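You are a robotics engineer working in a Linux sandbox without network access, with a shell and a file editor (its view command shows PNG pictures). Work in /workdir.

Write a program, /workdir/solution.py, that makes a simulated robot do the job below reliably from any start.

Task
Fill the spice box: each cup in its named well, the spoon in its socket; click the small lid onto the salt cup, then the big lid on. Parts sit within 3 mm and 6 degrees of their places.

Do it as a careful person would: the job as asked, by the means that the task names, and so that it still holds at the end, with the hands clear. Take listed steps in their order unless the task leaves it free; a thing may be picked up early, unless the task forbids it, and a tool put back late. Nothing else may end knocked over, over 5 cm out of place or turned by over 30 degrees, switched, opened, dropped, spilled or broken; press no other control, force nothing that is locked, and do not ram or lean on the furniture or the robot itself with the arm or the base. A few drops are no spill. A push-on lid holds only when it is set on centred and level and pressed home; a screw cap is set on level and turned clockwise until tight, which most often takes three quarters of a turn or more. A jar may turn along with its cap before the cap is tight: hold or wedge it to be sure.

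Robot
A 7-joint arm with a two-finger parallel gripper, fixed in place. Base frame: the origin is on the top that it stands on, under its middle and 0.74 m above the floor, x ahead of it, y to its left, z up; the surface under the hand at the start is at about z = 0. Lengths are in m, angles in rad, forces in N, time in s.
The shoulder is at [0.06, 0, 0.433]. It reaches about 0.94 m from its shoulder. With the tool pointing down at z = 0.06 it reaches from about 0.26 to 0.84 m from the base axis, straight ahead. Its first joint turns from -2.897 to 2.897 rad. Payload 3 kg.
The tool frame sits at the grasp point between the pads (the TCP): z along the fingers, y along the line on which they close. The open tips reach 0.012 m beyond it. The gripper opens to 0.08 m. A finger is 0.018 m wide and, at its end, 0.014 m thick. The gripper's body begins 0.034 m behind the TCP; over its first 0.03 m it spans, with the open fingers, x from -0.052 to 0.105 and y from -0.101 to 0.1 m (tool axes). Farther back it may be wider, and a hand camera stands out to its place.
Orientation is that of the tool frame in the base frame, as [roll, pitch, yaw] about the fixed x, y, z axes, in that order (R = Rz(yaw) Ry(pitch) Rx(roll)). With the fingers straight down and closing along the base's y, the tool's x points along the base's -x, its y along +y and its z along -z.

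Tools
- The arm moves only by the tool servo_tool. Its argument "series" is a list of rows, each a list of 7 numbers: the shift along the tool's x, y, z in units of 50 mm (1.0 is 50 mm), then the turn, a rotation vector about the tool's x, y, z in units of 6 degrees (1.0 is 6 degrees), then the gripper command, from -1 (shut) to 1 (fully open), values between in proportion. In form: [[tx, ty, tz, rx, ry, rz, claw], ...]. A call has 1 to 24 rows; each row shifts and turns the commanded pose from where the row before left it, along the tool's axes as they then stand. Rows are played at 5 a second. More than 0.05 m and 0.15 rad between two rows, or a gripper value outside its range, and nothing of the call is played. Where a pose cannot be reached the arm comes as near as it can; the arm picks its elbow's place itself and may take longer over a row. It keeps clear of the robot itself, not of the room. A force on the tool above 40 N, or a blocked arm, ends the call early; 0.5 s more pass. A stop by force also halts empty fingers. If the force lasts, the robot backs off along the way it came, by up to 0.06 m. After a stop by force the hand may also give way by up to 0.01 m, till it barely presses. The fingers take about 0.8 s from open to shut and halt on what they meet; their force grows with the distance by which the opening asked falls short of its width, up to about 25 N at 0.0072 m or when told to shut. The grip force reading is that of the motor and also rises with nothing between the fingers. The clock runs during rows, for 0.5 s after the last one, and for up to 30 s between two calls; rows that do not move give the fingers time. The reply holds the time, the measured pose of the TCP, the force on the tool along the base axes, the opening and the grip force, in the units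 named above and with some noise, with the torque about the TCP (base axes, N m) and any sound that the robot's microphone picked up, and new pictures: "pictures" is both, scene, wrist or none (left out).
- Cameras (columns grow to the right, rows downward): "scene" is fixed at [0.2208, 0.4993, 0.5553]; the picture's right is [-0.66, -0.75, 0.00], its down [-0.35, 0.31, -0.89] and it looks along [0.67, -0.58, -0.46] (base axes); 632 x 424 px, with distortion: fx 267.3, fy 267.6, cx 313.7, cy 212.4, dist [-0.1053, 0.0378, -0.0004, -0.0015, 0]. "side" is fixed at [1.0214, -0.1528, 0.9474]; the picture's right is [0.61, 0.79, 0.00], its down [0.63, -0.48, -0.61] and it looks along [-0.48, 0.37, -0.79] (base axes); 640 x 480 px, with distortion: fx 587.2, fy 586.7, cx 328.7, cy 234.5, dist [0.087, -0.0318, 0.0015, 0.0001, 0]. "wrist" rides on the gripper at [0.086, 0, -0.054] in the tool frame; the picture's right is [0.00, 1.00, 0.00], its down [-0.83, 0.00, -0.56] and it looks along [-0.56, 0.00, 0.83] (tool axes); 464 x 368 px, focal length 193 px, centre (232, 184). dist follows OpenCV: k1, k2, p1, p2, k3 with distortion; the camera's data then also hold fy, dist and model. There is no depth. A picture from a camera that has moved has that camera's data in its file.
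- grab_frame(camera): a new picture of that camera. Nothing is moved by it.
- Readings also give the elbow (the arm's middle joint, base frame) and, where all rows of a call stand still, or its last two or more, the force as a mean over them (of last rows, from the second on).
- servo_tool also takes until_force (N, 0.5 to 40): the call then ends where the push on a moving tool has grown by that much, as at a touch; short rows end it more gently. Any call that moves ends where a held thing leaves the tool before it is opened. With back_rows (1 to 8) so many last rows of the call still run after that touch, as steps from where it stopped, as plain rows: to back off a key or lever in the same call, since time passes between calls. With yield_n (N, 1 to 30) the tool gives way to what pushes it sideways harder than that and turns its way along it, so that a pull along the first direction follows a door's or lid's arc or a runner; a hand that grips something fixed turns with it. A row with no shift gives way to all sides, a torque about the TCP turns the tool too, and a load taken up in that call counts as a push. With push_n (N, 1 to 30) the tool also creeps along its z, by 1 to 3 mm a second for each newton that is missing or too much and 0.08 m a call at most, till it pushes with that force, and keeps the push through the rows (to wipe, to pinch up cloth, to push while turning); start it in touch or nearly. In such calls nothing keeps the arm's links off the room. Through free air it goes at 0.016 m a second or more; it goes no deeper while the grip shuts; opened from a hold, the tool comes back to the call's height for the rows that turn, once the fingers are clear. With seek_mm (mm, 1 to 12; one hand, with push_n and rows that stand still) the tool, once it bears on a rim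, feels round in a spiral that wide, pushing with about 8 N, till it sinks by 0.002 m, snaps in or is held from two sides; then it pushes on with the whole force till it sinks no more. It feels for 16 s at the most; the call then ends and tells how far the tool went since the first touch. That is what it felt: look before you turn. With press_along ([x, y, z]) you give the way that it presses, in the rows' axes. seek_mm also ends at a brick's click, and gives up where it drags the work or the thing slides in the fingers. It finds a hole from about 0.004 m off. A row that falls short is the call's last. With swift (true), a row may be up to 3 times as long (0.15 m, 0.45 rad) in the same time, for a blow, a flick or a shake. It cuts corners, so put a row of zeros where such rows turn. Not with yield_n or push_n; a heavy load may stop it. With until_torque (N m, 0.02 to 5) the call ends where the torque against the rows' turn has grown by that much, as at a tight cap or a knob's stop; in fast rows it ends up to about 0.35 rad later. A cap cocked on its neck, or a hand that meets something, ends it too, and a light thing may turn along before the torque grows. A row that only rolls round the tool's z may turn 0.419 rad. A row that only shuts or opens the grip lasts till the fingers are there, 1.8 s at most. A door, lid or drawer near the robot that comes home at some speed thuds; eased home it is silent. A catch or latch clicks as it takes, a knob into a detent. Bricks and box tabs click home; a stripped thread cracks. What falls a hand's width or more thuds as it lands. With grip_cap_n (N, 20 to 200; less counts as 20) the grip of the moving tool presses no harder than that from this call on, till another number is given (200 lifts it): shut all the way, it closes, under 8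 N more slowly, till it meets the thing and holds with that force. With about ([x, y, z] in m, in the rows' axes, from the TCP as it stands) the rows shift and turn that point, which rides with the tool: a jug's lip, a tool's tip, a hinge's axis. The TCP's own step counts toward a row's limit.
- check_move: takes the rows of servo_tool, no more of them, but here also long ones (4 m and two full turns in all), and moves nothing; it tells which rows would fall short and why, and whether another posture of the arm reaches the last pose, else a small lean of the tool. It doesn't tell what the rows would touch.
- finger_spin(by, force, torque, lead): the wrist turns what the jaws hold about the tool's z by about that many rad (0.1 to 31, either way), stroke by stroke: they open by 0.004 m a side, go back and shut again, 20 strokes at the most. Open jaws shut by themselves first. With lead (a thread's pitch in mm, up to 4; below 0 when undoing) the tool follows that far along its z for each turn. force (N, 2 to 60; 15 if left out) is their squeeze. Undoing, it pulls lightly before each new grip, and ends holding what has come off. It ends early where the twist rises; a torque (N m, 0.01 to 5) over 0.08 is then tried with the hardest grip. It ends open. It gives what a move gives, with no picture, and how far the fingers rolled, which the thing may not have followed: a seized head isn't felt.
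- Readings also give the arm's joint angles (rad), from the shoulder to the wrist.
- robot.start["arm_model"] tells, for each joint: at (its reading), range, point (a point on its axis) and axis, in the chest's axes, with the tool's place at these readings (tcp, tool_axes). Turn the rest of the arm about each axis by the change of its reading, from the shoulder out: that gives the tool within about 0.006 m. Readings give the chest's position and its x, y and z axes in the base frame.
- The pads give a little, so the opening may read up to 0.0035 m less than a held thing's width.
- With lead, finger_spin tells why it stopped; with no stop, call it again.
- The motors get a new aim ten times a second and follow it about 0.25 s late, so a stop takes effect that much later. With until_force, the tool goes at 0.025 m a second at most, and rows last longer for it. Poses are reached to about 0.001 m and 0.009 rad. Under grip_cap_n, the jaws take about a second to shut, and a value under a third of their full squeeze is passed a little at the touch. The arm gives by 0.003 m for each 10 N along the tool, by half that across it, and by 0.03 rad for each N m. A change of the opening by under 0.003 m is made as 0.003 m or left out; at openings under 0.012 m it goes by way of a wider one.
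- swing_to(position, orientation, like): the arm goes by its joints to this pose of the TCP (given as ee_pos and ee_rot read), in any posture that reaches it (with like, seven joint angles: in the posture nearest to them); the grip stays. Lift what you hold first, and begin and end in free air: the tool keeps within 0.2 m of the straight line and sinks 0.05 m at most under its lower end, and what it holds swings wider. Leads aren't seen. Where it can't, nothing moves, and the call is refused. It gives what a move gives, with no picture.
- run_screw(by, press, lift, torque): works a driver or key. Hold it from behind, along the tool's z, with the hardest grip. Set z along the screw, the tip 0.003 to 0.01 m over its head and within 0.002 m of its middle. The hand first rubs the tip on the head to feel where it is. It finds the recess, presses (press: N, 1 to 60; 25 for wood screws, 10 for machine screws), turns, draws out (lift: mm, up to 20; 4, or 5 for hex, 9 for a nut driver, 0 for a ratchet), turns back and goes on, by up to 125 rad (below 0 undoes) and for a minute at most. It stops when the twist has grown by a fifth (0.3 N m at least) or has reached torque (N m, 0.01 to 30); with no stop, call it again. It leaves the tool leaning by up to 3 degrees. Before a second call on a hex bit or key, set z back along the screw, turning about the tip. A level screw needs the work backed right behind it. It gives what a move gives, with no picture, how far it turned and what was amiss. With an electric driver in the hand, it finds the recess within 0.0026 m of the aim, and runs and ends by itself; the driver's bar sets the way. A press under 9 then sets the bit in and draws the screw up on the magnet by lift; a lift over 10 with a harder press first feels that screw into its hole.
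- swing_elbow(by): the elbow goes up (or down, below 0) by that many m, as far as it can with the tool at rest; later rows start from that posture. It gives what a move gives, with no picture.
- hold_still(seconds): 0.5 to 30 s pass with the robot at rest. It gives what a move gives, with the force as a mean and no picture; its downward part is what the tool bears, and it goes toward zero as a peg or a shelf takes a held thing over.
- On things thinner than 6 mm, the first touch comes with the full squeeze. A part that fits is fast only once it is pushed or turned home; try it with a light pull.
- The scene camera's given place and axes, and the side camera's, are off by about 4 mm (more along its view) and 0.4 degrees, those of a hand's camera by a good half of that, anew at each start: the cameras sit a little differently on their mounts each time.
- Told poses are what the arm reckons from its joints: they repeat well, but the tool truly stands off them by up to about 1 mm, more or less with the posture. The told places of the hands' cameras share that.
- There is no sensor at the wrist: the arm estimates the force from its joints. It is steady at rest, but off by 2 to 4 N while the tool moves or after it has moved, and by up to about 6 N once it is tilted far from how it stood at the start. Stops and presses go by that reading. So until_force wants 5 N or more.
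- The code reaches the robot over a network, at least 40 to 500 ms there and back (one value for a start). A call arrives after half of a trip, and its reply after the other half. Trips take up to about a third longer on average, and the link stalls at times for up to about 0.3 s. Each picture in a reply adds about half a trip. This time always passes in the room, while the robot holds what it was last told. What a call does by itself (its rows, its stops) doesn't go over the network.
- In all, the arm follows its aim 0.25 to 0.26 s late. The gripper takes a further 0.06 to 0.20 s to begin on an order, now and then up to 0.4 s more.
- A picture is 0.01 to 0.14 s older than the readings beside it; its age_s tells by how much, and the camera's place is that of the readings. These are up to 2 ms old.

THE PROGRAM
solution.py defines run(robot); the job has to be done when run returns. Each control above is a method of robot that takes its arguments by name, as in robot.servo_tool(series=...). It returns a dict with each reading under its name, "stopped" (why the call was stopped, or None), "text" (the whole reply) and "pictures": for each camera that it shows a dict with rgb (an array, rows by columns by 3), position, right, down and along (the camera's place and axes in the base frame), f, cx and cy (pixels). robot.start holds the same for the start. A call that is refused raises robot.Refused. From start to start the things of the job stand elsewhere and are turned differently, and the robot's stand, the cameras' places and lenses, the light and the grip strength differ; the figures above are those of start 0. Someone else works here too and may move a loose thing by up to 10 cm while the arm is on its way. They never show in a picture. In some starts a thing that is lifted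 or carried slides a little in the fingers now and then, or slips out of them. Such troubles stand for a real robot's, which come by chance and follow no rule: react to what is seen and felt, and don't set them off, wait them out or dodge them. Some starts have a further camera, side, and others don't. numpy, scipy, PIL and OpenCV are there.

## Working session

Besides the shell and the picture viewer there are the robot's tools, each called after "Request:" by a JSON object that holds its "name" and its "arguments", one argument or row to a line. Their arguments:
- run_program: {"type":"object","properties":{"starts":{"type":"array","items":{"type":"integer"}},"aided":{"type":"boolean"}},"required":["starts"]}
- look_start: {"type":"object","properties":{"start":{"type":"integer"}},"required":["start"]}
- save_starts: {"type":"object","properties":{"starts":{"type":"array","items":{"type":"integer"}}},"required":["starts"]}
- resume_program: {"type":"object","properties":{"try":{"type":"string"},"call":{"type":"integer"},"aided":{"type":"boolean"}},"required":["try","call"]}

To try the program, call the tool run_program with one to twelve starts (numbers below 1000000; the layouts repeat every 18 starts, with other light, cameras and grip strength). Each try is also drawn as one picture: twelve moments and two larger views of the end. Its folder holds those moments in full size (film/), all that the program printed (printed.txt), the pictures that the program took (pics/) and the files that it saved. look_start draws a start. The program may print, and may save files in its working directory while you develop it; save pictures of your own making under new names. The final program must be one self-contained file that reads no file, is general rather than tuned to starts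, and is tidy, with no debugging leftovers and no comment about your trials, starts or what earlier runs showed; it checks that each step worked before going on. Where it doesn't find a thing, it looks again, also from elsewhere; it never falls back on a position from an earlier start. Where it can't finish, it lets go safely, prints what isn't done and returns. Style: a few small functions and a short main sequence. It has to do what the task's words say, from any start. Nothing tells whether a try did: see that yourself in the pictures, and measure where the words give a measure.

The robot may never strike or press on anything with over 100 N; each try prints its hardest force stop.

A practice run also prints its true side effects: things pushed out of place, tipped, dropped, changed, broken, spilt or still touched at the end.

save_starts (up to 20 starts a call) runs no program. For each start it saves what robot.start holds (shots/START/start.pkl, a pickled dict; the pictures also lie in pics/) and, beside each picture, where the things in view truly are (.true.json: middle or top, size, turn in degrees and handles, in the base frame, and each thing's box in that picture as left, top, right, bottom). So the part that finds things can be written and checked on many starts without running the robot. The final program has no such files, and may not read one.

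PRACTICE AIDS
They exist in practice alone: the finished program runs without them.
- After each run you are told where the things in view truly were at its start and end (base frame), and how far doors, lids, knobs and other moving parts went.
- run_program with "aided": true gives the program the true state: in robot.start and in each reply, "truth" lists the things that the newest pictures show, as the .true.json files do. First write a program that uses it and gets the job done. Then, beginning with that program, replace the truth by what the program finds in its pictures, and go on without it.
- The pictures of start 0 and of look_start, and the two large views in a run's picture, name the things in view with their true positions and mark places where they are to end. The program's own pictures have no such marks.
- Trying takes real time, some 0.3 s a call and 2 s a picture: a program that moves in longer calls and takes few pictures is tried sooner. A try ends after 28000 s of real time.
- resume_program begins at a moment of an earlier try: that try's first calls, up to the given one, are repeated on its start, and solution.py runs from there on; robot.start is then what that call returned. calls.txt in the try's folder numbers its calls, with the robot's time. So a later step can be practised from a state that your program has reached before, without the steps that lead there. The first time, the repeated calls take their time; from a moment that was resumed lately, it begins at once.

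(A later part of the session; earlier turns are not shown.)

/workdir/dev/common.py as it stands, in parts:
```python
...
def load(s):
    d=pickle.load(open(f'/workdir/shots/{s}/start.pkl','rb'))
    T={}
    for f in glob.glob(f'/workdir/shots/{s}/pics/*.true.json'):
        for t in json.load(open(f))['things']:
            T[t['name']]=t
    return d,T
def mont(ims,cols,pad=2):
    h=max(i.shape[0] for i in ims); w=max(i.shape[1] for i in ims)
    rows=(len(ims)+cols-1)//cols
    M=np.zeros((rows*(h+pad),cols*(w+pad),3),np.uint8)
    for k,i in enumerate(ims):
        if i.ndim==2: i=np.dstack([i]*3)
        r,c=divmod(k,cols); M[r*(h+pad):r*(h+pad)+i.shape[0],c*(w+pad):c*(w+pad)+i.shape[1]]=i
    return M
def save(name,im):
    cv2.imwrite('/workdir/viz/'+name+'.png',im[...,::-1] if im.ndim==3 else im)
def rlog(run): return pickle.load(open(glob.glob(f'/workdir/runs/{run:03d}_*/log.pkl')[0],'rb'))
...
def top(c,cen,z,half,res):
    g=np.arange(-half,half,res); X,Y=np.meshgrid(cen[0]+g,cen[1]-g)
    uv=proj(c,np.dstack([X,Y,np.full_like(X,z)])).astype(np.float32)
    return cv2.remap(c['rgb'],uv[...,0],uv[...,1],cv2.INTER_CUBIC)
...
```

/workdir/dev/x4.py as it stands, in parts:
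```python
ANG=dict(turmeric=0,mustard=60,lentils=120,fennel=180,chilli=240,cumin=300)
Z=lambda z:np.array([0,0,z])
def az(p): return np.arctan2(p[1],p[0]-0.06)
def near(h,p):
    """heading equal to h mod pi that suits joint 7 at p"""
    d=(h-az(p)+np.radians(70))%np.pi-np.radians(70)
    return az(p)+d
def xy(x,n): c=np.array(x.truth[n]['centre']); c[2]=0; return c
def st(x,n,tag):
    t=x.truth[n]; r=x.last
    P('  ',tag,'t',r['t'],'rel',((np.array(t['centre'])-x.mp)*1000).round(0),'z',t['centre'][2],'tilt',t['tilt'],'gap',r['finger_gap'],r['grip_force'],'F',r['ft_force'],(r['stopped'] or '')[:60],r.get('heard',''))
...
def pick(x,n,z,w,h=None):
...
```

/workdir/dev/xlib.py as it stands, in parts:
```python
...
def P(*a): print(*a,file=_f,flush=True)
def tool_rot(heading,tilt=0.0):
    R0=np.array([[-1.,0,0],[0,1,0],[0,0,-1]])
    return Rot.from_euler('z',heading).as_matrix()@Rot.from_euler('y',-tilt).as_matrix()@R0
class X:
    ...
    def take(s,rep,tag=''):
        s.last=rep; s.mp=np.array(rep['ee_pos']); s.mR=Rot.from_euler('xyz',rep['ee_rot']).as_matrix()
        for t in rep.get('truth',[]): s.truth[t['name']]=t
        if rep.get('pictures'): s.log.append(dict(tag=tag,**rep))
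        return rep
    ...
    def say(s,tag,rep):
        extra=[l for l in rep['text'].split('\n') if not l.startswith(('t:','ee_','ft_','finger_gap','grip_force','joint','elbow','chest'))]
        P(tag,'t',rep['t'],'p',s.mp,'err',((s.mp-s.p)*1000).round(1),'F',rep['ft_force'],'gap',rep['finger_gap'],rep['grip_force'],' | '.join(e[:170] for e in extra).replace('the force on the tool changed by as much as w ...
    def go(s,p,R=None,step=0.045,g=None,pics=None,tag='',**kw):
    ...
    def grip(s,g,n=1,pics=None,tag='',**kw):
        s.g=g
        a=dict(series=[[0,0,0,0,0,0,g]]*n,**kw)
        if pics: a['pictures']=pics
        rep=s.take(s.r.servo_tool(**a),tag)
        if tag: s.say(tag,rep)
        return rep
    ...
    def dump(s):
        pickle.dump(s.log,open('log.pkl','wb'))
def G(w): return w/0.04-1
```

```bash
cd /workdir; cat dev/x4.py; cat dev/m1.py; cat dev/col.py; nproc; python -V; python -c "import cv2,scipy,numpy;print(cv2.__version__,scipy.__version__,numpy.__version__)"
```

```text
ANG=dict(turmeric=0,mustard=60,lentils=120,fennel=180,chilli=240,cumin=300)
Z=lambda z:np.array([0,0,z])
def az(p): return np.arctan2(p[1],p[0]-0.06)
def near(h,p):
    """heading equal to h mod pi that suits joint 7 at p"""
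    d=(h-az(p)+np.radians(70))%np.pi-np.radians(70)
    return az(p)+d
def xy(x,n): c=np.array(x.truth[n]['centre']); c[2]=0; return c
def st(x,n,tag):
    t=x.truth[n]; r=x.last
    P('  ',tag,'t',r['t'],'rel',((np.array(t['centre'])-x.mp)*1000).round(0),'z',t['centre'][2],'tilt',t['tilt'],'gap',r['finger_gap'],r['grip_force'],'F',r['ft_force'],(r['stopped'] or '')[:60],r.get('heard',''))
def watch(x,prev):
    for n,t in x.truth.items():
        if n in prev and np.linalg.norm(np.array(t['centre'])-prev[n]['centre'])>0.004: P('MOVED',n,prev[n]['centre'],t['centre'],prev[n]['yaw'],t['yaw'],'t',x.last['t'],'tcp',x.mp)
def pick(x,n,z,w,h=None):
    for k in range(4):
        prev=dict(x.truth); c=xy(x,n)
        if x.truth[n]['tilt']>20 or x.truth[n]['foot_top_z'][0]>0.008: P('LOST',x.truth[n]); return False
        R=tool_rot(az(c) if h is None else near(h,c), np.radians(25) if np.hypot(c[0]-.06,c[1])>0.76 else 0)
        x.go([*x.p[:2],0.13]); x.go([*x.p[:2],0.13]); x.go(c+Z(.13),R,g=G(w)); watch(x,prev)
        if np.linalg.norm(xy(x,n)-c)>0.002: continue
        prev=dict(x.truth)
        x.go(c+Z(z),step=0.02); watch(x,prev)
        if np.linalg.norm(xy(x,n)-c)>0.002: continue
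        x.grip(-1); st(x,n,'grip')
        x.go(c+Z(.115),step=0.02); st(x,n,'lift')
        x.grip(-1,2); st(x,n,'wait')
        if x.last['finger_gap']>0.002 and x.last['grip_force']>5: return True
        P('SLIP at lift',n,x.truth[n]['centre'],x.truth[n]['tilt'],c)
    return False
def place(x,n,target,h,z,w,f=6):
    for k in range(3):
        prev={a:b for a,b in x.truth.items() if a!=n}; p=target()
        R=tool_rot(near(h,p)) if h is not None else x.R
        x.go(p+Z(.115),R); st(x,n,'over'); watch(x,prev)
        if x.last['finger_gap']<0.002: P('SLIP in carry',n,x.truth[n]['centre'],x.truth[n]['tilt']); return False
        if np.linalg.norm(target()-p)<0.002: break
    off=np.array(x.truth[n]['centre'])-x.mp; off[2]=0
    x.go(p-off+Z(z+0.025),step=0.02); st(x,n,'low')
    x.go(p-off+Z(z-0.008),step=0.005,until_force=f); st(x,n,'in')
    if 'lid' in n:
        x.go(x.p-Z(0.008),step=0.002); st(x,n,'press'); x.go(x.p+Z(0.007))
    x.grip(G(w)); x.go(x.p+Z(0.06),step=0.02); P('   END',x.truth[n]['centre'],x.truth[n]['tilt'],'target',target())
    return True
def run(robot):
    x=X(robot)
    def inbox(r,a):
        a=np.radians(a+x.truth['spice box']['yaw']); return xy(x,'spice box')+r*np.array([np.cos(a),np.sin(a),0])
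    yaw=lambda:np.radians(x.truth['spice box']['yaw'])
    try:
        for n in ['salt']+list(ANG):
            nn=n+' cup'; P(nn)
            c=xy(x,nn)
            for k in range(2):
                if not pick(x,nn,0.045,0.068,np.radians(x.truth[nn]['yaw']+90)): break
                if place(x,nn,lambda:inbox(0.066*(n!='salt'),ANG.get(n,0)),yaw()+np.radians(ANG.get(n,0)),0.047,0.059): break
        n='spice spoon'; P(n)
        for k in range(1):
          if pick(x,n,0.052,0.03,np.radians(x.truth[n]['yaw'])): place(x,n,lambda:inbox(0.086,90),yaw()+np.pi/2,0.056,0.010,5)
        n='small lid'; P(n)
        if pick(x,n,0.028,0.04): place(x,n,lambda:xy(x,'salt cup'),az(xy(x,'salt cup')),0.064,0.04)
        n='big lid'; P(n)
        if pick(x,n,0.043,0.06): place(x,n,lambda:xy(x,'spice box'),None,0.085,0.06)
    finally:
        x.dump()
from common import *
from scipy.optimize import least_squares, minimize
L=rlog(3); C=[l['pictures']['wrist'] for l in L]
# box rim ridge in views 1..4
def ridge_pts(c,cen,r,z,w=0.004):
    g=cv2.GaussianBlur(c['rgb'].astype(np.float32).min(2),(0,0),0.6)
    rr=np.linspace(-w,w,33); out=[]
    for a in np.linspace(0,2*np.pi,120,endpoint=False):
        P=np.stack([cen[0]+(r+rr)*np.cos(a),cen[1]+(r+rr)*np.sin(a),np.full(33,z)],-1)
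        uv=proj(c,P); v=samp(g,uv); k=v.argmax()
        if 3<k<29 and v[k]-max(v[:k].min(),v[k:].min())>15: out.append(uv[k])
    return np.array(out)
def fit(views,cen,r,z,w=0.004):
    for it in range(3):
        pts=[ridge_pts(c,cen,r,z,w) for c in views]
        def res(x):
            return np.concatenate([[np.linalg.norm(onz(c,u,v,x[2])[:2]-x[:2])-x[3] for u,v in p] for c,p in zip(views,pts)])*1000
        s=least_squares(res,[cen[0],cen[1],z,r],loss='soft_l1',f_scale=0.3); cen=s.x[:2];z=s.x[2];r=s.x[3]
    print(s.x,np.median(abs(s.fun)),len(s.fun)); return s.x
b=fit(C[1:5],[0.254,0.505],0.103,0.054)
fit([C[9],C[10],C[8]],[0.363,0.195],0.026,0.048)
fit([C[9],C[10],C[8]],[0.363,0.11],0.026,0.048)
# labels
for name,a in dict(turm=0,must=60,lent=120,fenn=180,chil=240,cumi=300).items():
    a=np.radians(95+a); cen=b[:2]+0.068*np.array([np.cos(a),np.sin(a)])
    print(name,end=' '); w=fit(C[1:5],cen,0.03,0.016,0.003); print('   r',np.linalg.norm(w[:2]-b[:2]),np.degrees(np.arctan2(*(w[:2]-b[:2])[::-1]))-95)
save('a',mont([top(C[2],b,0.004,0.11,0.0003),top(C[3],b,0.004,0.11,0.0003)],2))
from common import *
import collections
S=list(range(36))+[1000,54321]
ANG=dict(turmeric=0,mustard=60,lentils=120,fennel=180,chilli=240,cumin=300)
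def feat(c,cen,r,z):
    P=np.vstack([circ(cen,r*k,z,16) for k in (0.3,0.65,1)]); uv=proj(c,P)
    h,w=c['rgb'].shape[:2]
    if (uv<2).any() or (uv[:,0]>w-3).any() or (uv[:,1]>(235 if w==464 else h-3)).any(): return None
    m=np.log(np.median(samp(c['rgb'],uv),0)+6)
    return np.array([m[0]-m[1],m[1]-m[2],m.mean()])
F=collections.defaultdict(list)
for s in S:
    d,T=load(s)
    for cam,c in d['pictures'].items():
        vis=[t['name'] for t in json.load(open(f'/workdir/shots/{s}/pics/000_{cam}.true.json'))['things']]
        for n,t in T.items():
            if 'cup' in n and n in vis:
                f=feat(c,t['centre'],0.016,0.048)
                if f is not None: F[cam,'cup',n[:-4]].append(f)
        b=T['spice box']
        if cam=='wrist' or cam=='scene':
          for n,a in list(ANG.items())+[('salt',0)]:
            a=np.radians(a+b['yaw']); p=np.array(b['centre'][:2])+0.067*(n!='salt')*np.array([np.cos(a),np.sin(a)])
            q=p+(c['position'][:2]-p)*0.048/c['position'][2]
            if np.linalg.norm(q-b['centre'][:2])>0.085: continue
            f=feat(c,p,0.016,0.006)
            if f is not None: F[cam,'lab',n].append(f)
for k in sorted(F):
    if k[0]=='side': continue
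    a=np.array(F[k]); print(k,len(a),np.median(a,0).round(2),'p5',np.percentile(a,5,0).round(2),'p95',np.percentile(a,95,0).round(2))
2
Python 3.13.15
4.12.0 1.16.1 2.3.5
```

View /workdir/start0/pics/000_scene.png

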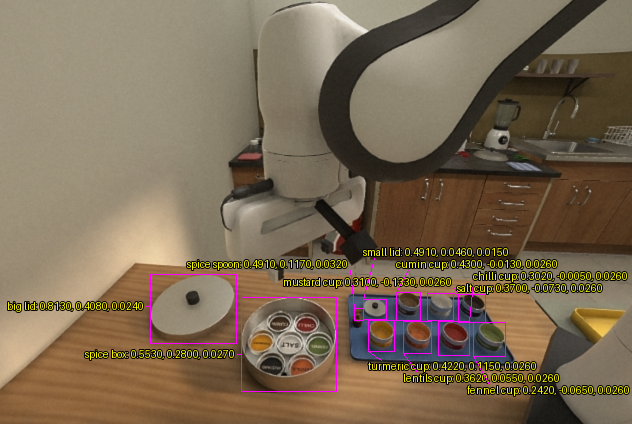

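View /workdir/start0/pics/000_wrist.png

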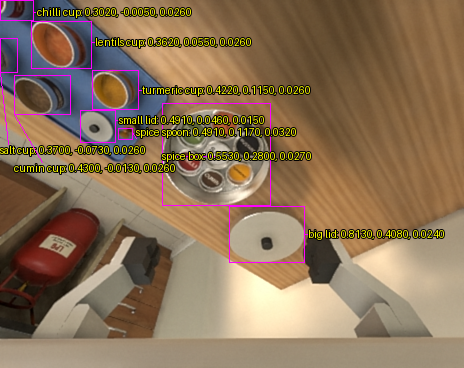

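```bash
cd /workdir/dev; cat > v1.py <<'E'
from common import *
ims=[]
for s in range(18):
    d,T=load(s)
    c=d['pictures']['scene']
    im=top(c,[0.3,0.0],0.03,0.75,0.004)
    cv2.putText(im,str(s),(5,25),0,0.8,(255,255,0),2)
    ims.append(im)
    print(s,'start',np.round(d['ee_pos'],3),np.round(d['ee_rot'],2),'scene',c['position'].round(2),c['rgb'].shape,round(c['f']),'box',T['spice box']['centre'],T['spice box']['yaw'],'lid',T['big lid']['centre'][:2])
save('a',mont(ims,5))
E
python v1.py
```

```text
0 start [0.456 0.31  0.332] [-3.14  0.   -3.14] scene [0.22 0.5  0.56] (424, 632, 3) 267 box [0.553, 0.28, 0.027] 46.0 lid [0.813, 0.408]
1 start [-0.036  0.518  0.28 ] [3.14 0.   3.14] scene [0.22 0.65 0.71] (424, 632, 3) 294 box [0.28, 0.496, 0.027] 80.0 lid [0.276, 0.784]
2 start [ 0.426 -0.161  0.263] [ 3.14  0.   -3.14] scene [0.4  0.65 0.72] (424, 632, 3) 307 box [0.531, 0.302, 0.027] 56.0 lid [0.744, 0.467]
3 start [ 0.309 -0.373  0.342] [ 3.14  0.   -3.14] scene [0.4  0.5  0.71] (424, 632, 3) 263 box [0.35, 0.04, 0.027] 140.0 lid [0.165, 0.271]
4 start [ 0.485 -0.002  0.291] [ 3.14  0.   -3.14] scene [0.05 0.65 0.71] (424, 632, 3) 252 box [0.244, 0.29, 0.027] 87.0 lid [0.301, 0.581]
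5 start [0.388 0.392 0.299] [-3.14  0.   -3.14] scene [0.05 0.5  0.55] (424, 632, 3) 319 box [0.254, 0.505, 0.027] 95.0 lid [0.285, 0.781]
6 start [0.514 0.222 0.304] [ 3.14  0.   -3.14] scene [ 0.22 -0.65  0.72] (424, 632, 3) 263 box [0.548, 0.282, 0.027] 50.0 lid [0.782, 0.448]
7 start [ 0.527 -0.18   0.295] [-3.14  0.   -3.14] scene [ 0.4  -0.5   0.55] (424, 632, 3) 347 box [0.505, -0.258, 0.027] -1.0 lid [0.77, -0.272]
8 start [ 0.543 -0.058  0.244] [ 3.14  0.   -3.14] scene [0.4  0.5  0.71] (424, 632, 3) 328 box [0.563, 0.141, 0.027] 41.0 lid [0.73, 0.324]
9 start [0.456 0.138 0.289] [ 3.14  0.   -3.14] scene [0.22 0.5  0.56] (424, 632, 3) 333 box [0.541, 0.244, 0.027] 51.0 lid [0.728, 0.422]
10 start [ 0.505 -0.243  0.247] [ 3.14 -0.    3.14] scene [ 0.05 -0.65  0.72] (424, 632, 3) 319 box [0.557, 0.141, 0.027] 46.0 lid [0.795, 0.31]
11 start [0.387 0.292 0.271] [ 3.14  0.   -3.14] scene [ 0.22 -0.65  0.72] (424, 632, 3) 299 box [0.523, 0.313, 0.027] 49.0 lid [0.734, 0.476]
12 start [ 0.484 -0.025  0.274] [-3.14 -0.    3.14] scene [0.4  0.5  0.55] (424, 632, 3) 266 box [0.316, 0.278, 0.027] -159.0 lid [0.023, 0.31]
13 start [0.416 0.319 0.272] [-3.14  0.    3.14] scene [0.22 0.65 0.56] (424, 632, 3) 357 box [0.334, 0.306, 0.027] -176.0 lid [0.06, 0.293]
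14 start [ 0.231 -0.373  0.281] [ 3.14  0.   -3.14] scene [ 0.4  -0.65  0.55] (424, 632, 3) 273 box [0.558, -0.258, 0.027] -3.0 lid [0.852, -0.262]
15 start [0.307 0.427 0.349] [3.14 0.   3.14] scene [0.05 0.5  0.55] (424, 632, 3) 311 box [0.26, 0.492, 0.027] 91.0 lid [0.289, 0.76]
16 start [ 0.448 -0.068  0.337] [-3.14  0.   -3.14] scene [0.22 0.5  0.56] (424, 632, 3) 326 box [0.544, 0.225, 0.027] 38.0 lid [0.753, 0.406]
17 start [-0.135 -0.542  0.301] [-3.14  0.   -3.14] scene [ 0.4  -0.5   0.71] (424, 632, 3) 255 box [0.257, -0.519, 0.027] -40.0 lid [0.424, -0.734]
```

View /workdir/viz/a.png

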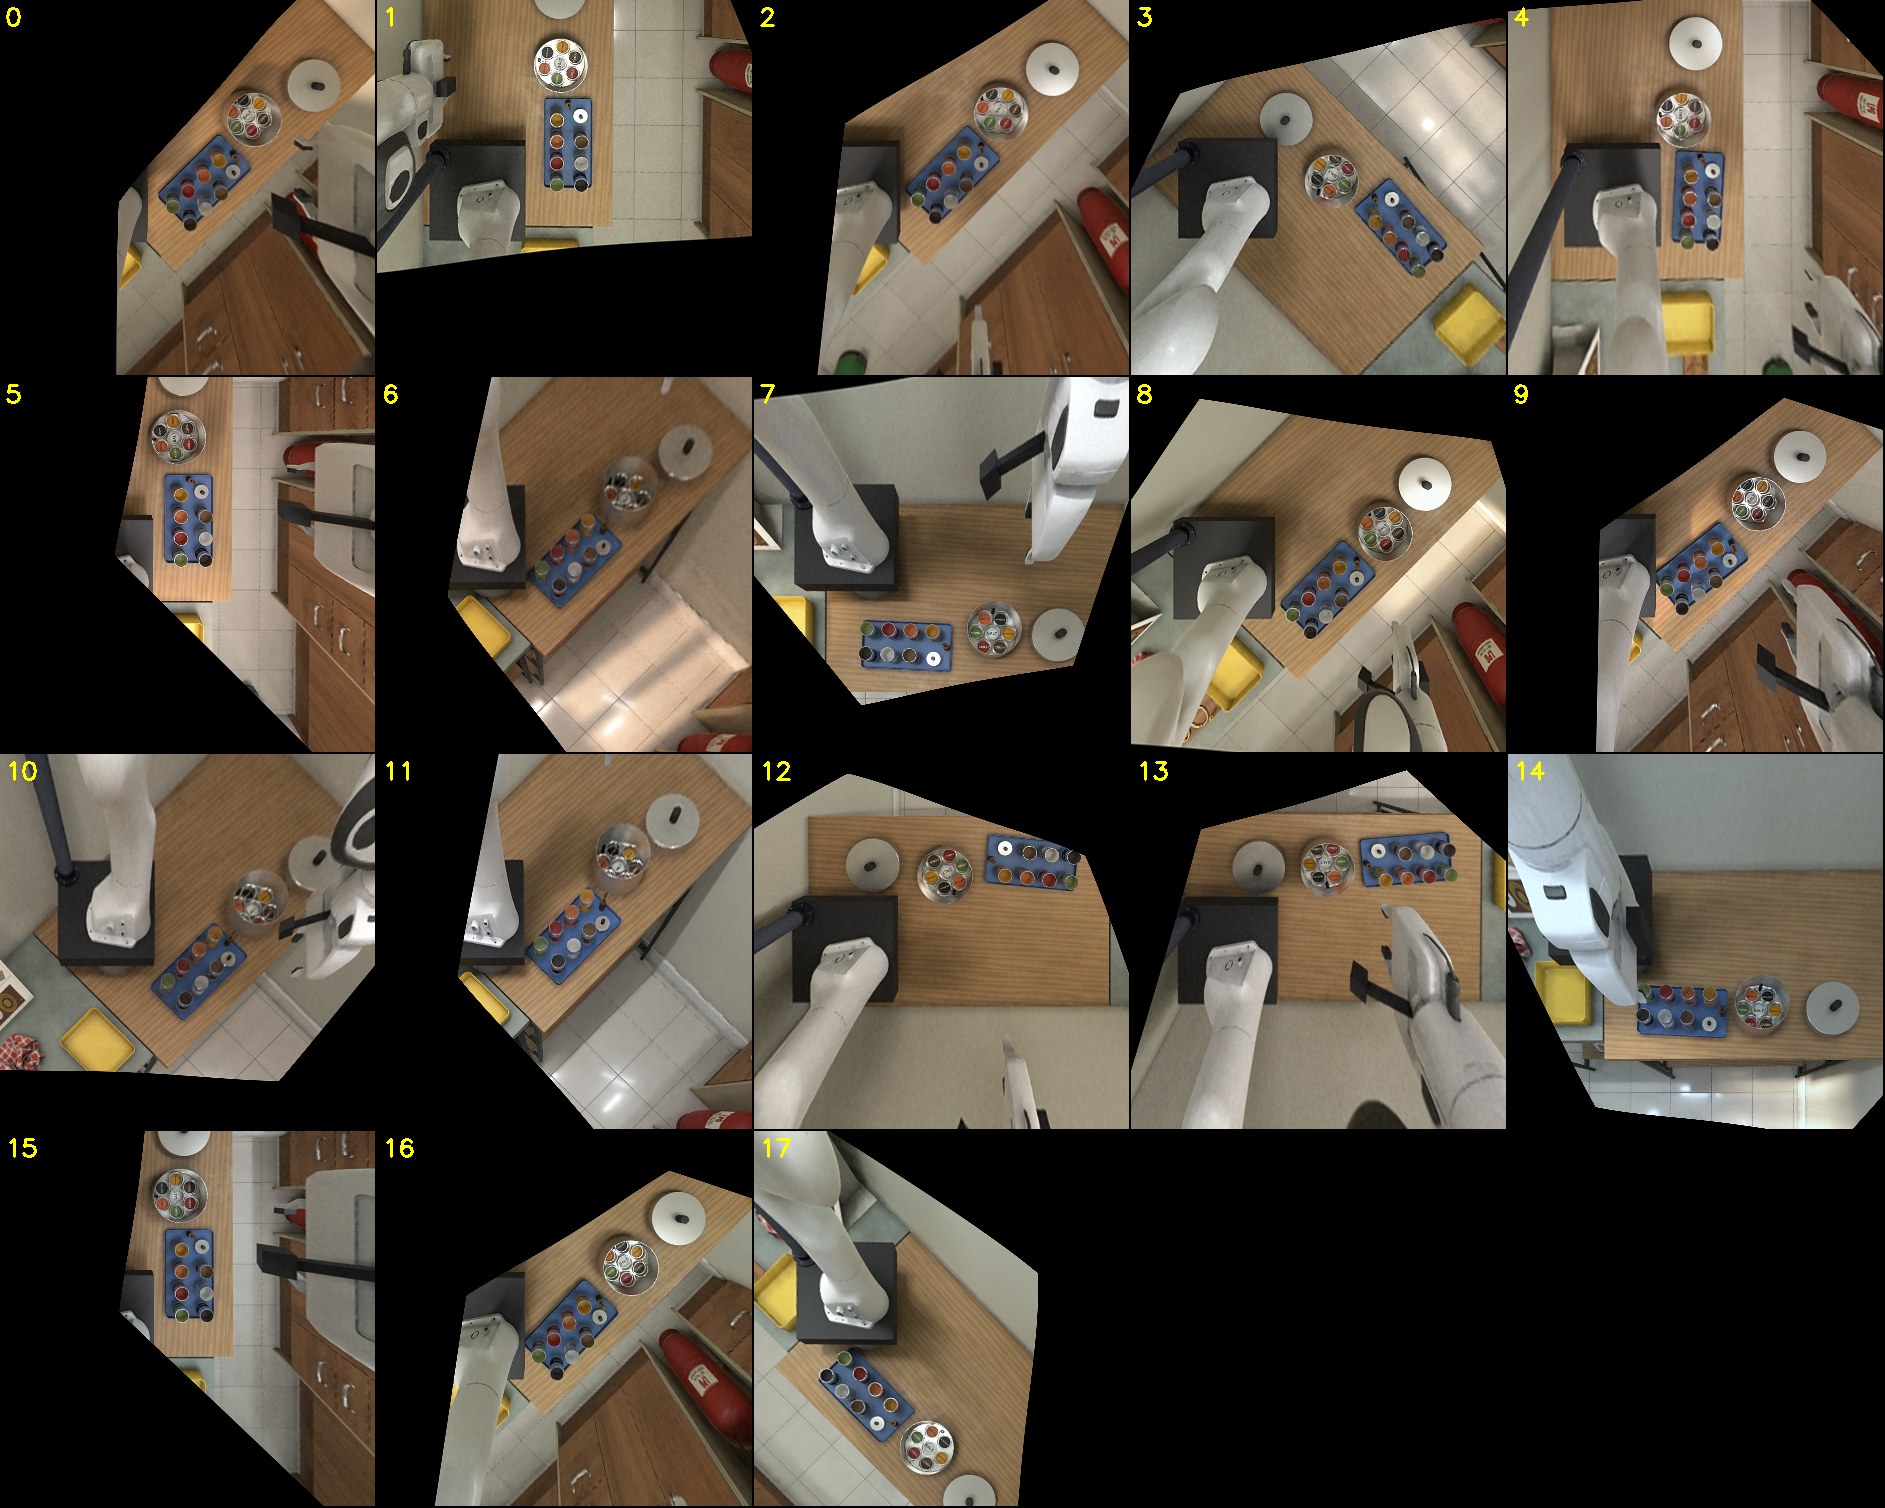

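```bash
cd /workdir/dev; cat > x6.py <<'E'
def place(x,n,target,h,z,w,f=6,err=(0,0)):
    p=target()
    R=tool_rot(near(h,p)) if h is not None else x.R
    x.go(p+Z(.16),R,pics='wrist',tag='look '+n)
    x.go(p+Z(.115),R); st(x,n,'over')
    if x.last['finger_gap']<0.002: P('SLIP in carry',n); return False
    x.grip(-1,1,pics='wrist')
    off=np.array(x.truth[n]['centre'])-x.mp; off[2]=0
    b0=xy(x,'spice box'); y0=x.truth['spice box']['yaw']
    q=target()-off+np.array([*err,0])*0.001
    x.go(q+Z(z+(0.025 if 'spoon' not in n else 0.034)),step=0.02); st(x,n,'low')
    x.go(q+Z(z-0.008),step=0.005,until_force=f); st(x,n,'touch')
    if x.mp[2]>z+0.004:
        rep=x.take(x.r.servo_tool(series=[[0,0,0,0,0,0,-1]]*5,push_n=10 if 'lid' not in n else 22,seek_mm=5,press_along=[float(v) for v in x.R.T@Z(-1)]))
        x.say('seek',rep); P(rep['stopped']); st(x,n,'seek'); P(rep['text'])
        x.p,x.R=x.mp,x.mR
        x.grip(-1,2,tag='still')
    elif 'lid' in n:
        x.go(x.p-Z(0.008),step=0.002); st(x,n,'press'); x.go(x.p+Z(0.007))
    x.grip(G(w),tag='open'); x.go(x.p+Z(0.07),step=0.02,pics='wrist'); P('   END',x.truth[n]['centre'],x.truth[n]['tilt'],'target',target(),'box moved',(xy(x,'spice box')-b0)*1000,x.truth['spice box']['yaw']-y0)
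    return True
def run(robot):
    x=X(robot)
    def inbox(r,a):
        a=np.radians(a+x.truth['spice box']['yaw']); return xy(x,'spice box')+r*np.array([np.cos(a),np.sin(a),0])
    yaw=lambda:np.radians(x.truth['spice box']['yaw'])
    E=[(2.5,0),(0,2.5),(-2,-2),(3,-2),(-3,0),(0,-2),(2,2)]
    try:
        for n,e in zip(['salt']+list(ANG),E):
            nn=n+' cup'; P(nn,e)
            for k in range(2):
                if not pick(x,nn,0.045,0.068,np.radians(x.truth[nn]['yaw']+90)): break
                if place(x,nn,lambda:inbox(0.0667*(n!='salt'),ANG.get(n,0)),yaw()+np.radians(ANG.get(n,0)),0.047,0.059,err=e): break
        n='spice spoon'; P(n)
        if pick(x,n,0.052,0.03,np.radians(x.truth[n]['yaw'])): place(x,n,lambda:inbox(0.086,90),yaw()+np.pi/2,0.066,0.010,5,err=(2,1.5))
        n='small lid'; P(n)
        if pick(x,n,0.028,0.04): place(x,n,lambda:xy(x,'salt cup'),az(xy(x,'salt cup')),0.065,0.04,err=(-2,2))
        n='big lid'; P(n)
        if pick(x,n,0.043,0.06): place(x,n,lambda:xy(x,'spice box'),None,0.086,0.06,err=(2,-2))
    finally:
        x.dump()
E
cat xlib.py x4.py x6.py > ../solution.py
```

```text
(no output)
```

Request:
{"name": "run_program", "arguments": {
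  "starts": [25],
  "aided": true
}}

```text
start 25: the program ran to its end; ended at 322 s after 158 calls; force stops 0; side effects: none; picture: runs/009_start25/film.png
truly, at the start (base frame, m): spice box middle [0.505, -0.258, 0.027], turned -1.0 degrees; salt cup middle [0.093, -0.358, 0.026], turned -2.0 degrees; turmeric cup middle [0.267, -0.269, 0.026], turned -2.0 degrees; mustard cup middle [0.008, -0.355, 0.026], turned -2.0 degrees; lentils cup middle [0.182, -0.266, 0.026], turned -2.0 degrees; fennel cup middle [0.012, -0.259, 0.026], turned -2.0 degrees; chilli cup middle [0.097, -0.262, 0.026], turned -2.0 degrees; cumin cup middle [0.178, -0.362, 0.026], turned -2.0 degrees; spice spoon middle [0.315, -0.319, 0.032], turned -2.0 degrees; small lid middle [0.263, -0.367, 0.015], turned -2.0 degrees; big lid middle [0.77, -0.272, 0.024], turned -9.0 degrees; blue tray middle [0.15, -0.312, 0.014], turned -2.0 degrees
truly, at the end (base frame, m): spice box middle [0.49, -0.261, 0.027], turned -8.0 degrees; salt cup middle [0.49, -0.26, 0.028], turned 82.0 degrees; turmeric cup middle [0.556, -0.27, 0.028], turned 88.0 degrees; mustard cup middle [0.531, -0.209, 0.028], turned 132.0 degrees; lentils cup middle [0.464, -0.199, 0.028], turned 27.0 degrees; fennel cup middle [0.424, -0.25, 0.028], turned 84.0 degrees; chilli cup middle [0.449, -0.313, 0.028], turned 141.0 degrees; cumin cup middle [0.516, -0.323, 0.028], turned 21.0 degrees; spice spoon middle [0.502, -0.175, 0.034], turned 81.0 degrees; small lid middle [0.49, -0.26, 0.053], turned 27.0 degrees; big lid middle [0.49, -0.261, 0.068], turned -9.0 degrees; blue tray middle [0.15, -0.312, 0.014], turned -2.0 degrees
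```

```bash
cd /workdir; grep -v -E "^(t:|ee_|ft_|finger_gap|grip_force|joint|elbow|chest)" runs/009_start25/dbg.txt | grep -v -E "   (grip|lift|wait|over|low) |^look" | cut -c1-330 | head -120
```

```text
salt cup (2.5, 0)
   touch t 18.7 rel [  1.   0. -19.] z 0.039 tilt 0 gap 0.0533 36.1 F [0.6, -0.5, -0.1] stopped in row 5: the force on the tool changed by as much a 
seek t 21.5 p [ 0.5047 -0.2574  0.0471] err [ -1.5   0.1 -10.6] F [0.5, 0.1, 2.0] gap 0.0533 35.8 mean force: [-0.93, -1.02, 5.66] | the tool went since the first touch: [-0.001, 0.0003, -0.0097] | stopped in row 5: it sank and bears again, or is held from two sides; the commanded pose is now the measured one
stopped in row 5: it sank and bears again, or is held from two sides; the commanded pose is now the measured one
   seek t 21.5 rel [  1.  -1. -19.] z 0.028 tilt 0 gap 0.0533 35.8 F [0.5, 0.1, 2.0] stopped in row 5: it sank and bears again, or is held from t 
mean force: [-0.93, -1.02, 5.66]
the tool went since the first touch: [-0.001, 0.0003, -0.0097]
stopped in row 5: it sank and bears again, or is held from two sides; the commanded pose is now the measured one
still t 22.5 p [ 0.5047 -0.2575  0.0471] err [ 0.  -0.1  0. ] F [0.5, 0.2, 1.2] gap 0.0533 35.5 mean force: [0.59, 0.06, 1.24]
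open t 23.7 p [ 0.5047 -0.2575  0.0471] err [ 0.  -0.1  0. ] F [0.2, 0.1, 1.1] gap 0.0593 0.0 mean force: [0.29, 0.19, 1.09]
   END [0.506, -0.258, 0.028] 0 target [ 0.506 -0.258  0.   ] box moved [1. 0. 0.] -1.0
turmeric cup (0, 2.5)
   touch t 43.8 rel [  0.   0. -19.] z 0.037 tilt 0 gap 0.0533 35.8 F [0.5, -1.7, 0.9] stopped in row 5: the force on the tool changed by as much a 
seek t 61.7 p [ 0.5697 -0.2633  0.0469] err [-2.6 -5.7 -9.1] F [6.5, -1.7, 6.1] gap 0.0533 36.0 mean force: [0.18, -0.83, 6.86] | the tool went since the first touch: [-0.0027, -0.0052, 0.0001]
None
   seek t 61.7 rel [  1.   0. -19.] z 0.028 tilt 0 gap 0.0533 36.0 F [6.5, -1.7, 6.1]  
mean force: [0.18, -0.83, 6.86]
the tool went since the first touch: [-0.0027, -0.0052, 0.0001]
still t 62.7 p [ 0.5697 -0.2633  0.0469] err [0. 0. 0.] F [6.5, -1.6, 6.0] gap 0.0533 36.0 mean force: [6.49, -1.58, 6.03]
open t 64.5 p [ 0.5698 -0.2634  0.0469] err [ 0.1 -0.1  0. ] F [1.6, 0.2, -0.5] gap 0.0593 0.0 mean force: [1.75, 0.1, -0.53]
   END [0.571, -0.263, 0.028] 0 target [ 0.5713 -0.263   0.    ] box moved [-1.  2.  0.] -4.0
mustard cup (-2, -2)
   touch t 87.3 rel [ -0.   1. -21.] z 0.039 tilt 2 gap 0.0533 36.2 F [0.2, -1.6, 0.6] stopped in row 4: the force on the tool changed by as much a 
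seek t 96.6 p [ 0.5374 -0.2022  0.0506] err [-4.3  2.7 -9.6] F [1.9, -1.3, 0.4] gap 0.0533 35.6 mean force: [1.31, -0.49, 6.84] | the tool went since the first touch: [-0.0017, 0.0016, -0.0092] | stopped in row 5: it sank and bears again, or is held from two sides; the commanded pose is now the measured one
stopped in row 5: it sank and bears again, or is held from two sides; the commanded pose is now the measured one
   seek t 96.6 rel [ -0.  -1. -21.] z 0.03 tilt 5 gap 0.0533 35.6 F [1.9, -1.3, 0.4] stopped in row 5: it sank and bears again, or is held from t 
mean force: [1.31, -0.49, 6.84]
the tool went since the first touch: [-0.0017, 0.0016, -0.0092]
stopped in row 5: it sank and bears again, or is held from two sides; the commanded pose is now the measured one
still t 97.7 p [ 0.5375 -0.2022  0.0507] err [0.1 0.  0.1] F [2.1, -1.6, -0.2] gap 0.0533 36.0 mean force: [2.06, -1.66, -0.03]
open t 99.2 p [ 0.5375 -0.2021  0.0506] err [0.1 0.1 0. ] F [2.4, -1.5, -0.8] gap 0.0593 0.0 mean force: [2.41, -1.55, -0.7]
   END [0.536, -0.203, 0.028] 0 target [ 0.5353 -0.2034  0.    ] box moved [-8. -2.  0.] 1.0
lentils cup (3, -2)
   touch t 119.5 rel [  1.  -0. -19.] z 0.043 tilt 0 gap 0.0533 35.9 F [0.3, -0.4, 0.7] stopped in row 4: the force on the tool changed by as much a 
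seek t 136.8 p [ 0.4673 -0.1982  0.0565] err [-4.6  1.7 -5.2] F [0.1, 0.6, 1.1] gap 0.0533 35.5 mean force: [-0.06, -0.07, 7.45] | the tool went since the first touch: [-0.0054, 0.0021, -0.0049]
None
   seek t 136.8 rel [  1.   0. -20.] z 0.037 tilt 1 gap 0.0533 35.5 F [0.1, 0.6, 1.1]  
mean force: [-0.06, -0.07, 7.45]
the tool went since the first touch: [-0.0054, 0.0021, -0.0049]
still t 137.8 p [ 0.4673 -0.1984  0.0566] err [ 0.  -0.2  0.1] F [0.1, 0.7, 1.1] gap 0.0533 36.1 mean force: [0.16, 0.75, 1.16]
open t 139.3 p [ 0.4674 -0.1982  0.056 ] err [ 0.1  0.  -0.5] F [1.2, -1.4, 0.8] gap 0.0593 0.1 mean force: [1.0, -0.81, 0.84]
   END [0.468, -0.198, 0.028] 0 target [ 0.4688 -0.1975  0.    ] box moved [0. 0. 0.] 0.0
fennel cup (-3, 0)
   touch t 161.5 rel [ -0.  -0. -18.] z 0.037 tilt 1 gap 0.0533 35.9 F [-0.3, -0.8, -0.6] stopped in row 5: the force on the tool changed by as much a 
seek t 179.4 p [ 0.4238 -0.2497  0.046 ] err [-4.   2.1 -9.3] F [-2.6, -4.8, 8.3] gap 0.0533 36.5 mean force: [0.67, -0.89, 7.15] | the tool went since the first touch: [-0.0055, 0.0022, -0.0001]
None
   seek t 179.4 rel [  0.  -0. -18.] z 0.028 tilt 0 gap 0.0533 36.5 F [-2.6, -4.8, 8.3]  
mean force: [0.67, -0.89, 7.15]
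the tool went since the first touch: [-0.0055, 0.0022, -0.0001]
still t 180.4 p [ 0.4239 -0.2496  0.046 ] err [0.1 0.1 0. ] F [-2.4, -5.0, 8.4] gap 0.0533 35.7 mean force: [-2.38, -4.81, 8.3]
open t 181.9 p [ 0.4239 -0.2497  0.046 ] err [0.1 0.  0. ] F [0.9, -1.1, 0.1] gap 0.0593 0.0 mean force: [0.89, -1.22, 0.33]
   END [0.424, -0.25, 0.028] 0 target [ 0.4239 -0.2507  0.    ] box moved [-7. -2.  0.] -3.0
chilli cup (0, -2)
   touch t 203.2 rel [  1.   2. -15.] z 0.028 tilt 0 gap 0.0536 36.2 F [-0.2, -0.2, -0.7] stopped in row 7: the force on the tool changed by as much a 
open t 204.2 p [ 0.4478 -0.3141  0.0434] err [ 0.9  2.7 -0.1] F [-0.8, -0.3, -0.8] gap 0.0585 0.0 mean force: [-0.55, -0.3, -0.83]
   END [0.449, -0.312, 0.028] 0 target [ 0.4489 -0.3126  0.    ] box moved [0. 0. 0.] 0.0
cumin cup (2, 2)
   touch t 224.4 rel [  1.  -2. -19.] z 0.043 tilt 0 gap 0.0533 36.0 F [-0.8, 0.3, 0.3] stopped in row 4: the force on the tool changed by as much a 
seek t 241.9 p [ 0.5157 -0.32    0.0467] err [ -0.2  -2.2 -15.4] F [0.6, -1.2, 0.6] gap 0.0533 35.7 mean force: [-0.54, -1.53, 6.97] | the tool went since the first touch: [-0.0013, -0.0047, -0.015] | stopped in row 5: it sank and bears again, or is held from two sides; the commanded pose is now the measured one
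stopped in row 5: it sank and bears again, or is held from two sides; the commanded pose is now the measured one
   seek t 241.9 rel [  1.  -2. -19.] z 0.028 tilt 0 gap 0.0533 35.7 F [0.6, -1.2, 0.6] stopped in row 5: it sank and bears again, or is held from t 
mean force: [-0.54, -1.53, 6.97]
the tool went since the first touch: [-0.0013, -0.0047, -0.015]
stopped in row 5: it sank and bears again, or is held from two sides; the commanded pose is now the measured one
still t 243.0 p [ 0.5157 -0.32    0.0467] err [0. 0. 0.] F [1.1, -1.2, -0.3] gap 0.0533 35.8 mean force: [0.89, -1.15, -0.15]
open t 244.2 p [ 0.5157 -0.3201  0.0468] err [ 0.  -0.1  0.1] F [1.2, -1.7, -0.4] gap 0.0593 0.1 mean force: [1.06, -1.51, -0.5]
   END [0.517, -0.322, 0.028] 0 target [ 0.516  -0.3218  0.    ] box moved [1. 0. 0.] 0.0
spice spoon
   touch t 262.6 rel [  0.  -1. -20.] z 0.058 tilt 1 gap 0.0044 36.3 F [1.5, -0.4, 1.7] stopped in row 7: the force on the tool changed by as much a 
seek t 269.0 p [ 0.5012 -0.1731  0.0542] err [ -3.3  -0.4 -24.1] F [-0.2, -0.7, 1.1] gap 0.0044 35.8 mean force: [-0.03, -0.63, 6.51] | the tool went since the first touch: [-0.0038, 0.0002, -0.024] | stopped in row 5: it sank and bears again, or is held from two sides; the commanded pose is now the measured one
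stopped in row 5: it sank and bears again, or is held from two sides; the commanded pose is now the measured one
   seek t 269.0 rel [  1.  -1. -20.] z 0.034 tilt 1 gap 0.0044 35.8 F [-0.2, -0.7, 1.1] stopped in row 5: it sank and bears again, or is held from t 
mean force: [-0.03, -0.63, 6.51]
the tool went since the first touch: [-0.0038, 0.0002, -0.024]
stopped in row 5: it sank and bears again, or is held from two sides; the commanded pose is now the measured one
still t 270.1 p [ 0.5012 -0.1732  0.0542] err [ 0.  -0.1  0. ] F [0.2, -0.8, 0.6] gap 0.0044 35.7 mean force: [0.1, -0.74, 0.65]
open t 271.1 p [ 0.5016 -0.1728  0.0547] err [0.4 0.3 0.5] F [2.2, 0.7, 2.4] gap 0.0099 0.1 mean force: [1.4, 0.17, 1.59]
   END [0.502, -0.174, 0.034] 0 target [ 0.502  -0.1748  0.    ] box moved [-1.  0.  0.] 0.0
small lid
   touch t 291.3 rel [ -1.  -0. -13.] z 0.054 tilt 1 gap 0.0146 35.8 F [1.4, -3.4, -1.6] stopped in row 7: the force on the tool changed by as much a snap
   press t 292.7 rel [ -0.  -0. -13.] z 0.053 tilt 0 gap 0.0146 35.9 F [-2.2, -3.3, 15.2]  
open t 294.6 p [ 0.4893 -0.2571  0.0657] err [ 0.2 -0.4 -0.3] F [0.4, -0.5, 1.7] gap 0.0395 0.1 mean force: [0.83, -1.7, 0.67]
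   END [0.49, -0.259, 0.053] 0 target [ 0.49  -0.259  0.   ] box moved [0. 0. 0.] 0.0
big lid
   touch t 313.5 rel [ -0.   1. -18.] z 0.077 tilt 2 gap 0.0312 35.7 F [0.8, -1.3, -1.1] stopped in row 6: the force on the tool changed by as much a 
seek t 317.2 p [ 0.4898 -0.2599  0.0862] err [-2.2  2.1 -8.9] F [3.5, 1.7, -0.5] gap 0.0309 36.4 mean force: [-0.46, 1.4, 6.51] | the tool went since the first touch: [-0.0023, 0.0021, -0.0046] | heard: snap | stopped in row 5: it sank and bears again, or is held from two sides; the commanded pose is now the measured one
stopped in row 5: it sank and bears again, or is held from two sides; the commanded pose is now the measured one
   seek t 317.2 rel [  0.  -0. -18.] z 0.068 tilt 0 gap 0.0309 36.4 F [3.5, 1.7, -0.5] stopped in row 5: it sank and bears again, or is held from t snap
mean force: [-0.46, 1.4, 6.51]
the tool went since the first touch: [-0.0023, 0.0021, -0.0046]
heard: snap
stopped in row 5: it sank and bears again, or is held from two sides; the commanded pose is now the measured one
still t 318.3 p [ 0.4897 -0.2603  0.0862] err [-0.1 -0.4  0. ] F [4.3, 1.1, -1.3] gap 0.0312 36.3 mean force: [1.18, -0.22, 1.04]
open t 319.9 p [ 0.4899 -0.2603  0.0861] err [ 0.1 -0.4 -0.1] F [1.4, 1.7, 0.2] gap 0.0601 0.0 mean force: [1.57, 1.42, 0.26]
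   END [0.49, -0.261, 0.068] 0 target [ 0.49  -0.261  0.   ] box moved [ 0. -1.  0.] 0.0
```

```bash
cd /workdir/dev; cat > v2.py <<'E'
from common import *
L=rlog(9); print(len(L),[ (i,l['tag'],round(l['ee_pos'][2],3)) for i,l in enumerate(L)])
ims=[L[i]['pictures']['wrist']['rgb'] for i in (0,1,12,13,18,19,21,22,24,25,27,29)]
save('a',mont(ims,4))
d,T=load(7); print(T['blue tray'],T['spice spoon'],T['big lid'],T['small lid'],T['spice box'],sep='\n')
E
python v2.py
```

```text
31 [(0, '', 0.259), (1, 'look salt cup', 0.16), (2, '', 0.115), (3, '', 0.117), (4, 'look turmeric cup', 0.159), (5, '', 0.114), (6, '', 0.112), (7, 'look mustard cup', 0.156), (8, '', 0.111), (9, '', 0.121), (10, 'look lentils cup', 0.16), (11, '', 0.115), (12, '', 0.125), (13, 'look fennel cup', 0.159), (14, '', 0.114), (15, '', 0.113), (16, 'look chilli cup', 0.156), (17, '', 0.112), (18, '', 0.113), (19, 'look cumin cup', 0.159), (20, '', 0.115), (21, '', 0.117), (22, 'look spice spoon', 0.161), (23, '', 0.116), (24, '', 0.124), (25, 'look small lid', 0.16), (26, '', 0.115), (27, '', 0.137), (28, 'look big lid', 0.159), (29, '', 0.115), (30, '', 0.156)]Traceback (most recent call last):
  File "/workdir/dev/v2.py", line 5, in <module>
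    d,T=load(7); print(T['blue tray'],T['spice spoon'],T['big lid'],T['small lid'],T['spice box'],sep='\n')
                       ~^^^^^^^^^^^^^
KeyError: 'blue tray'
```

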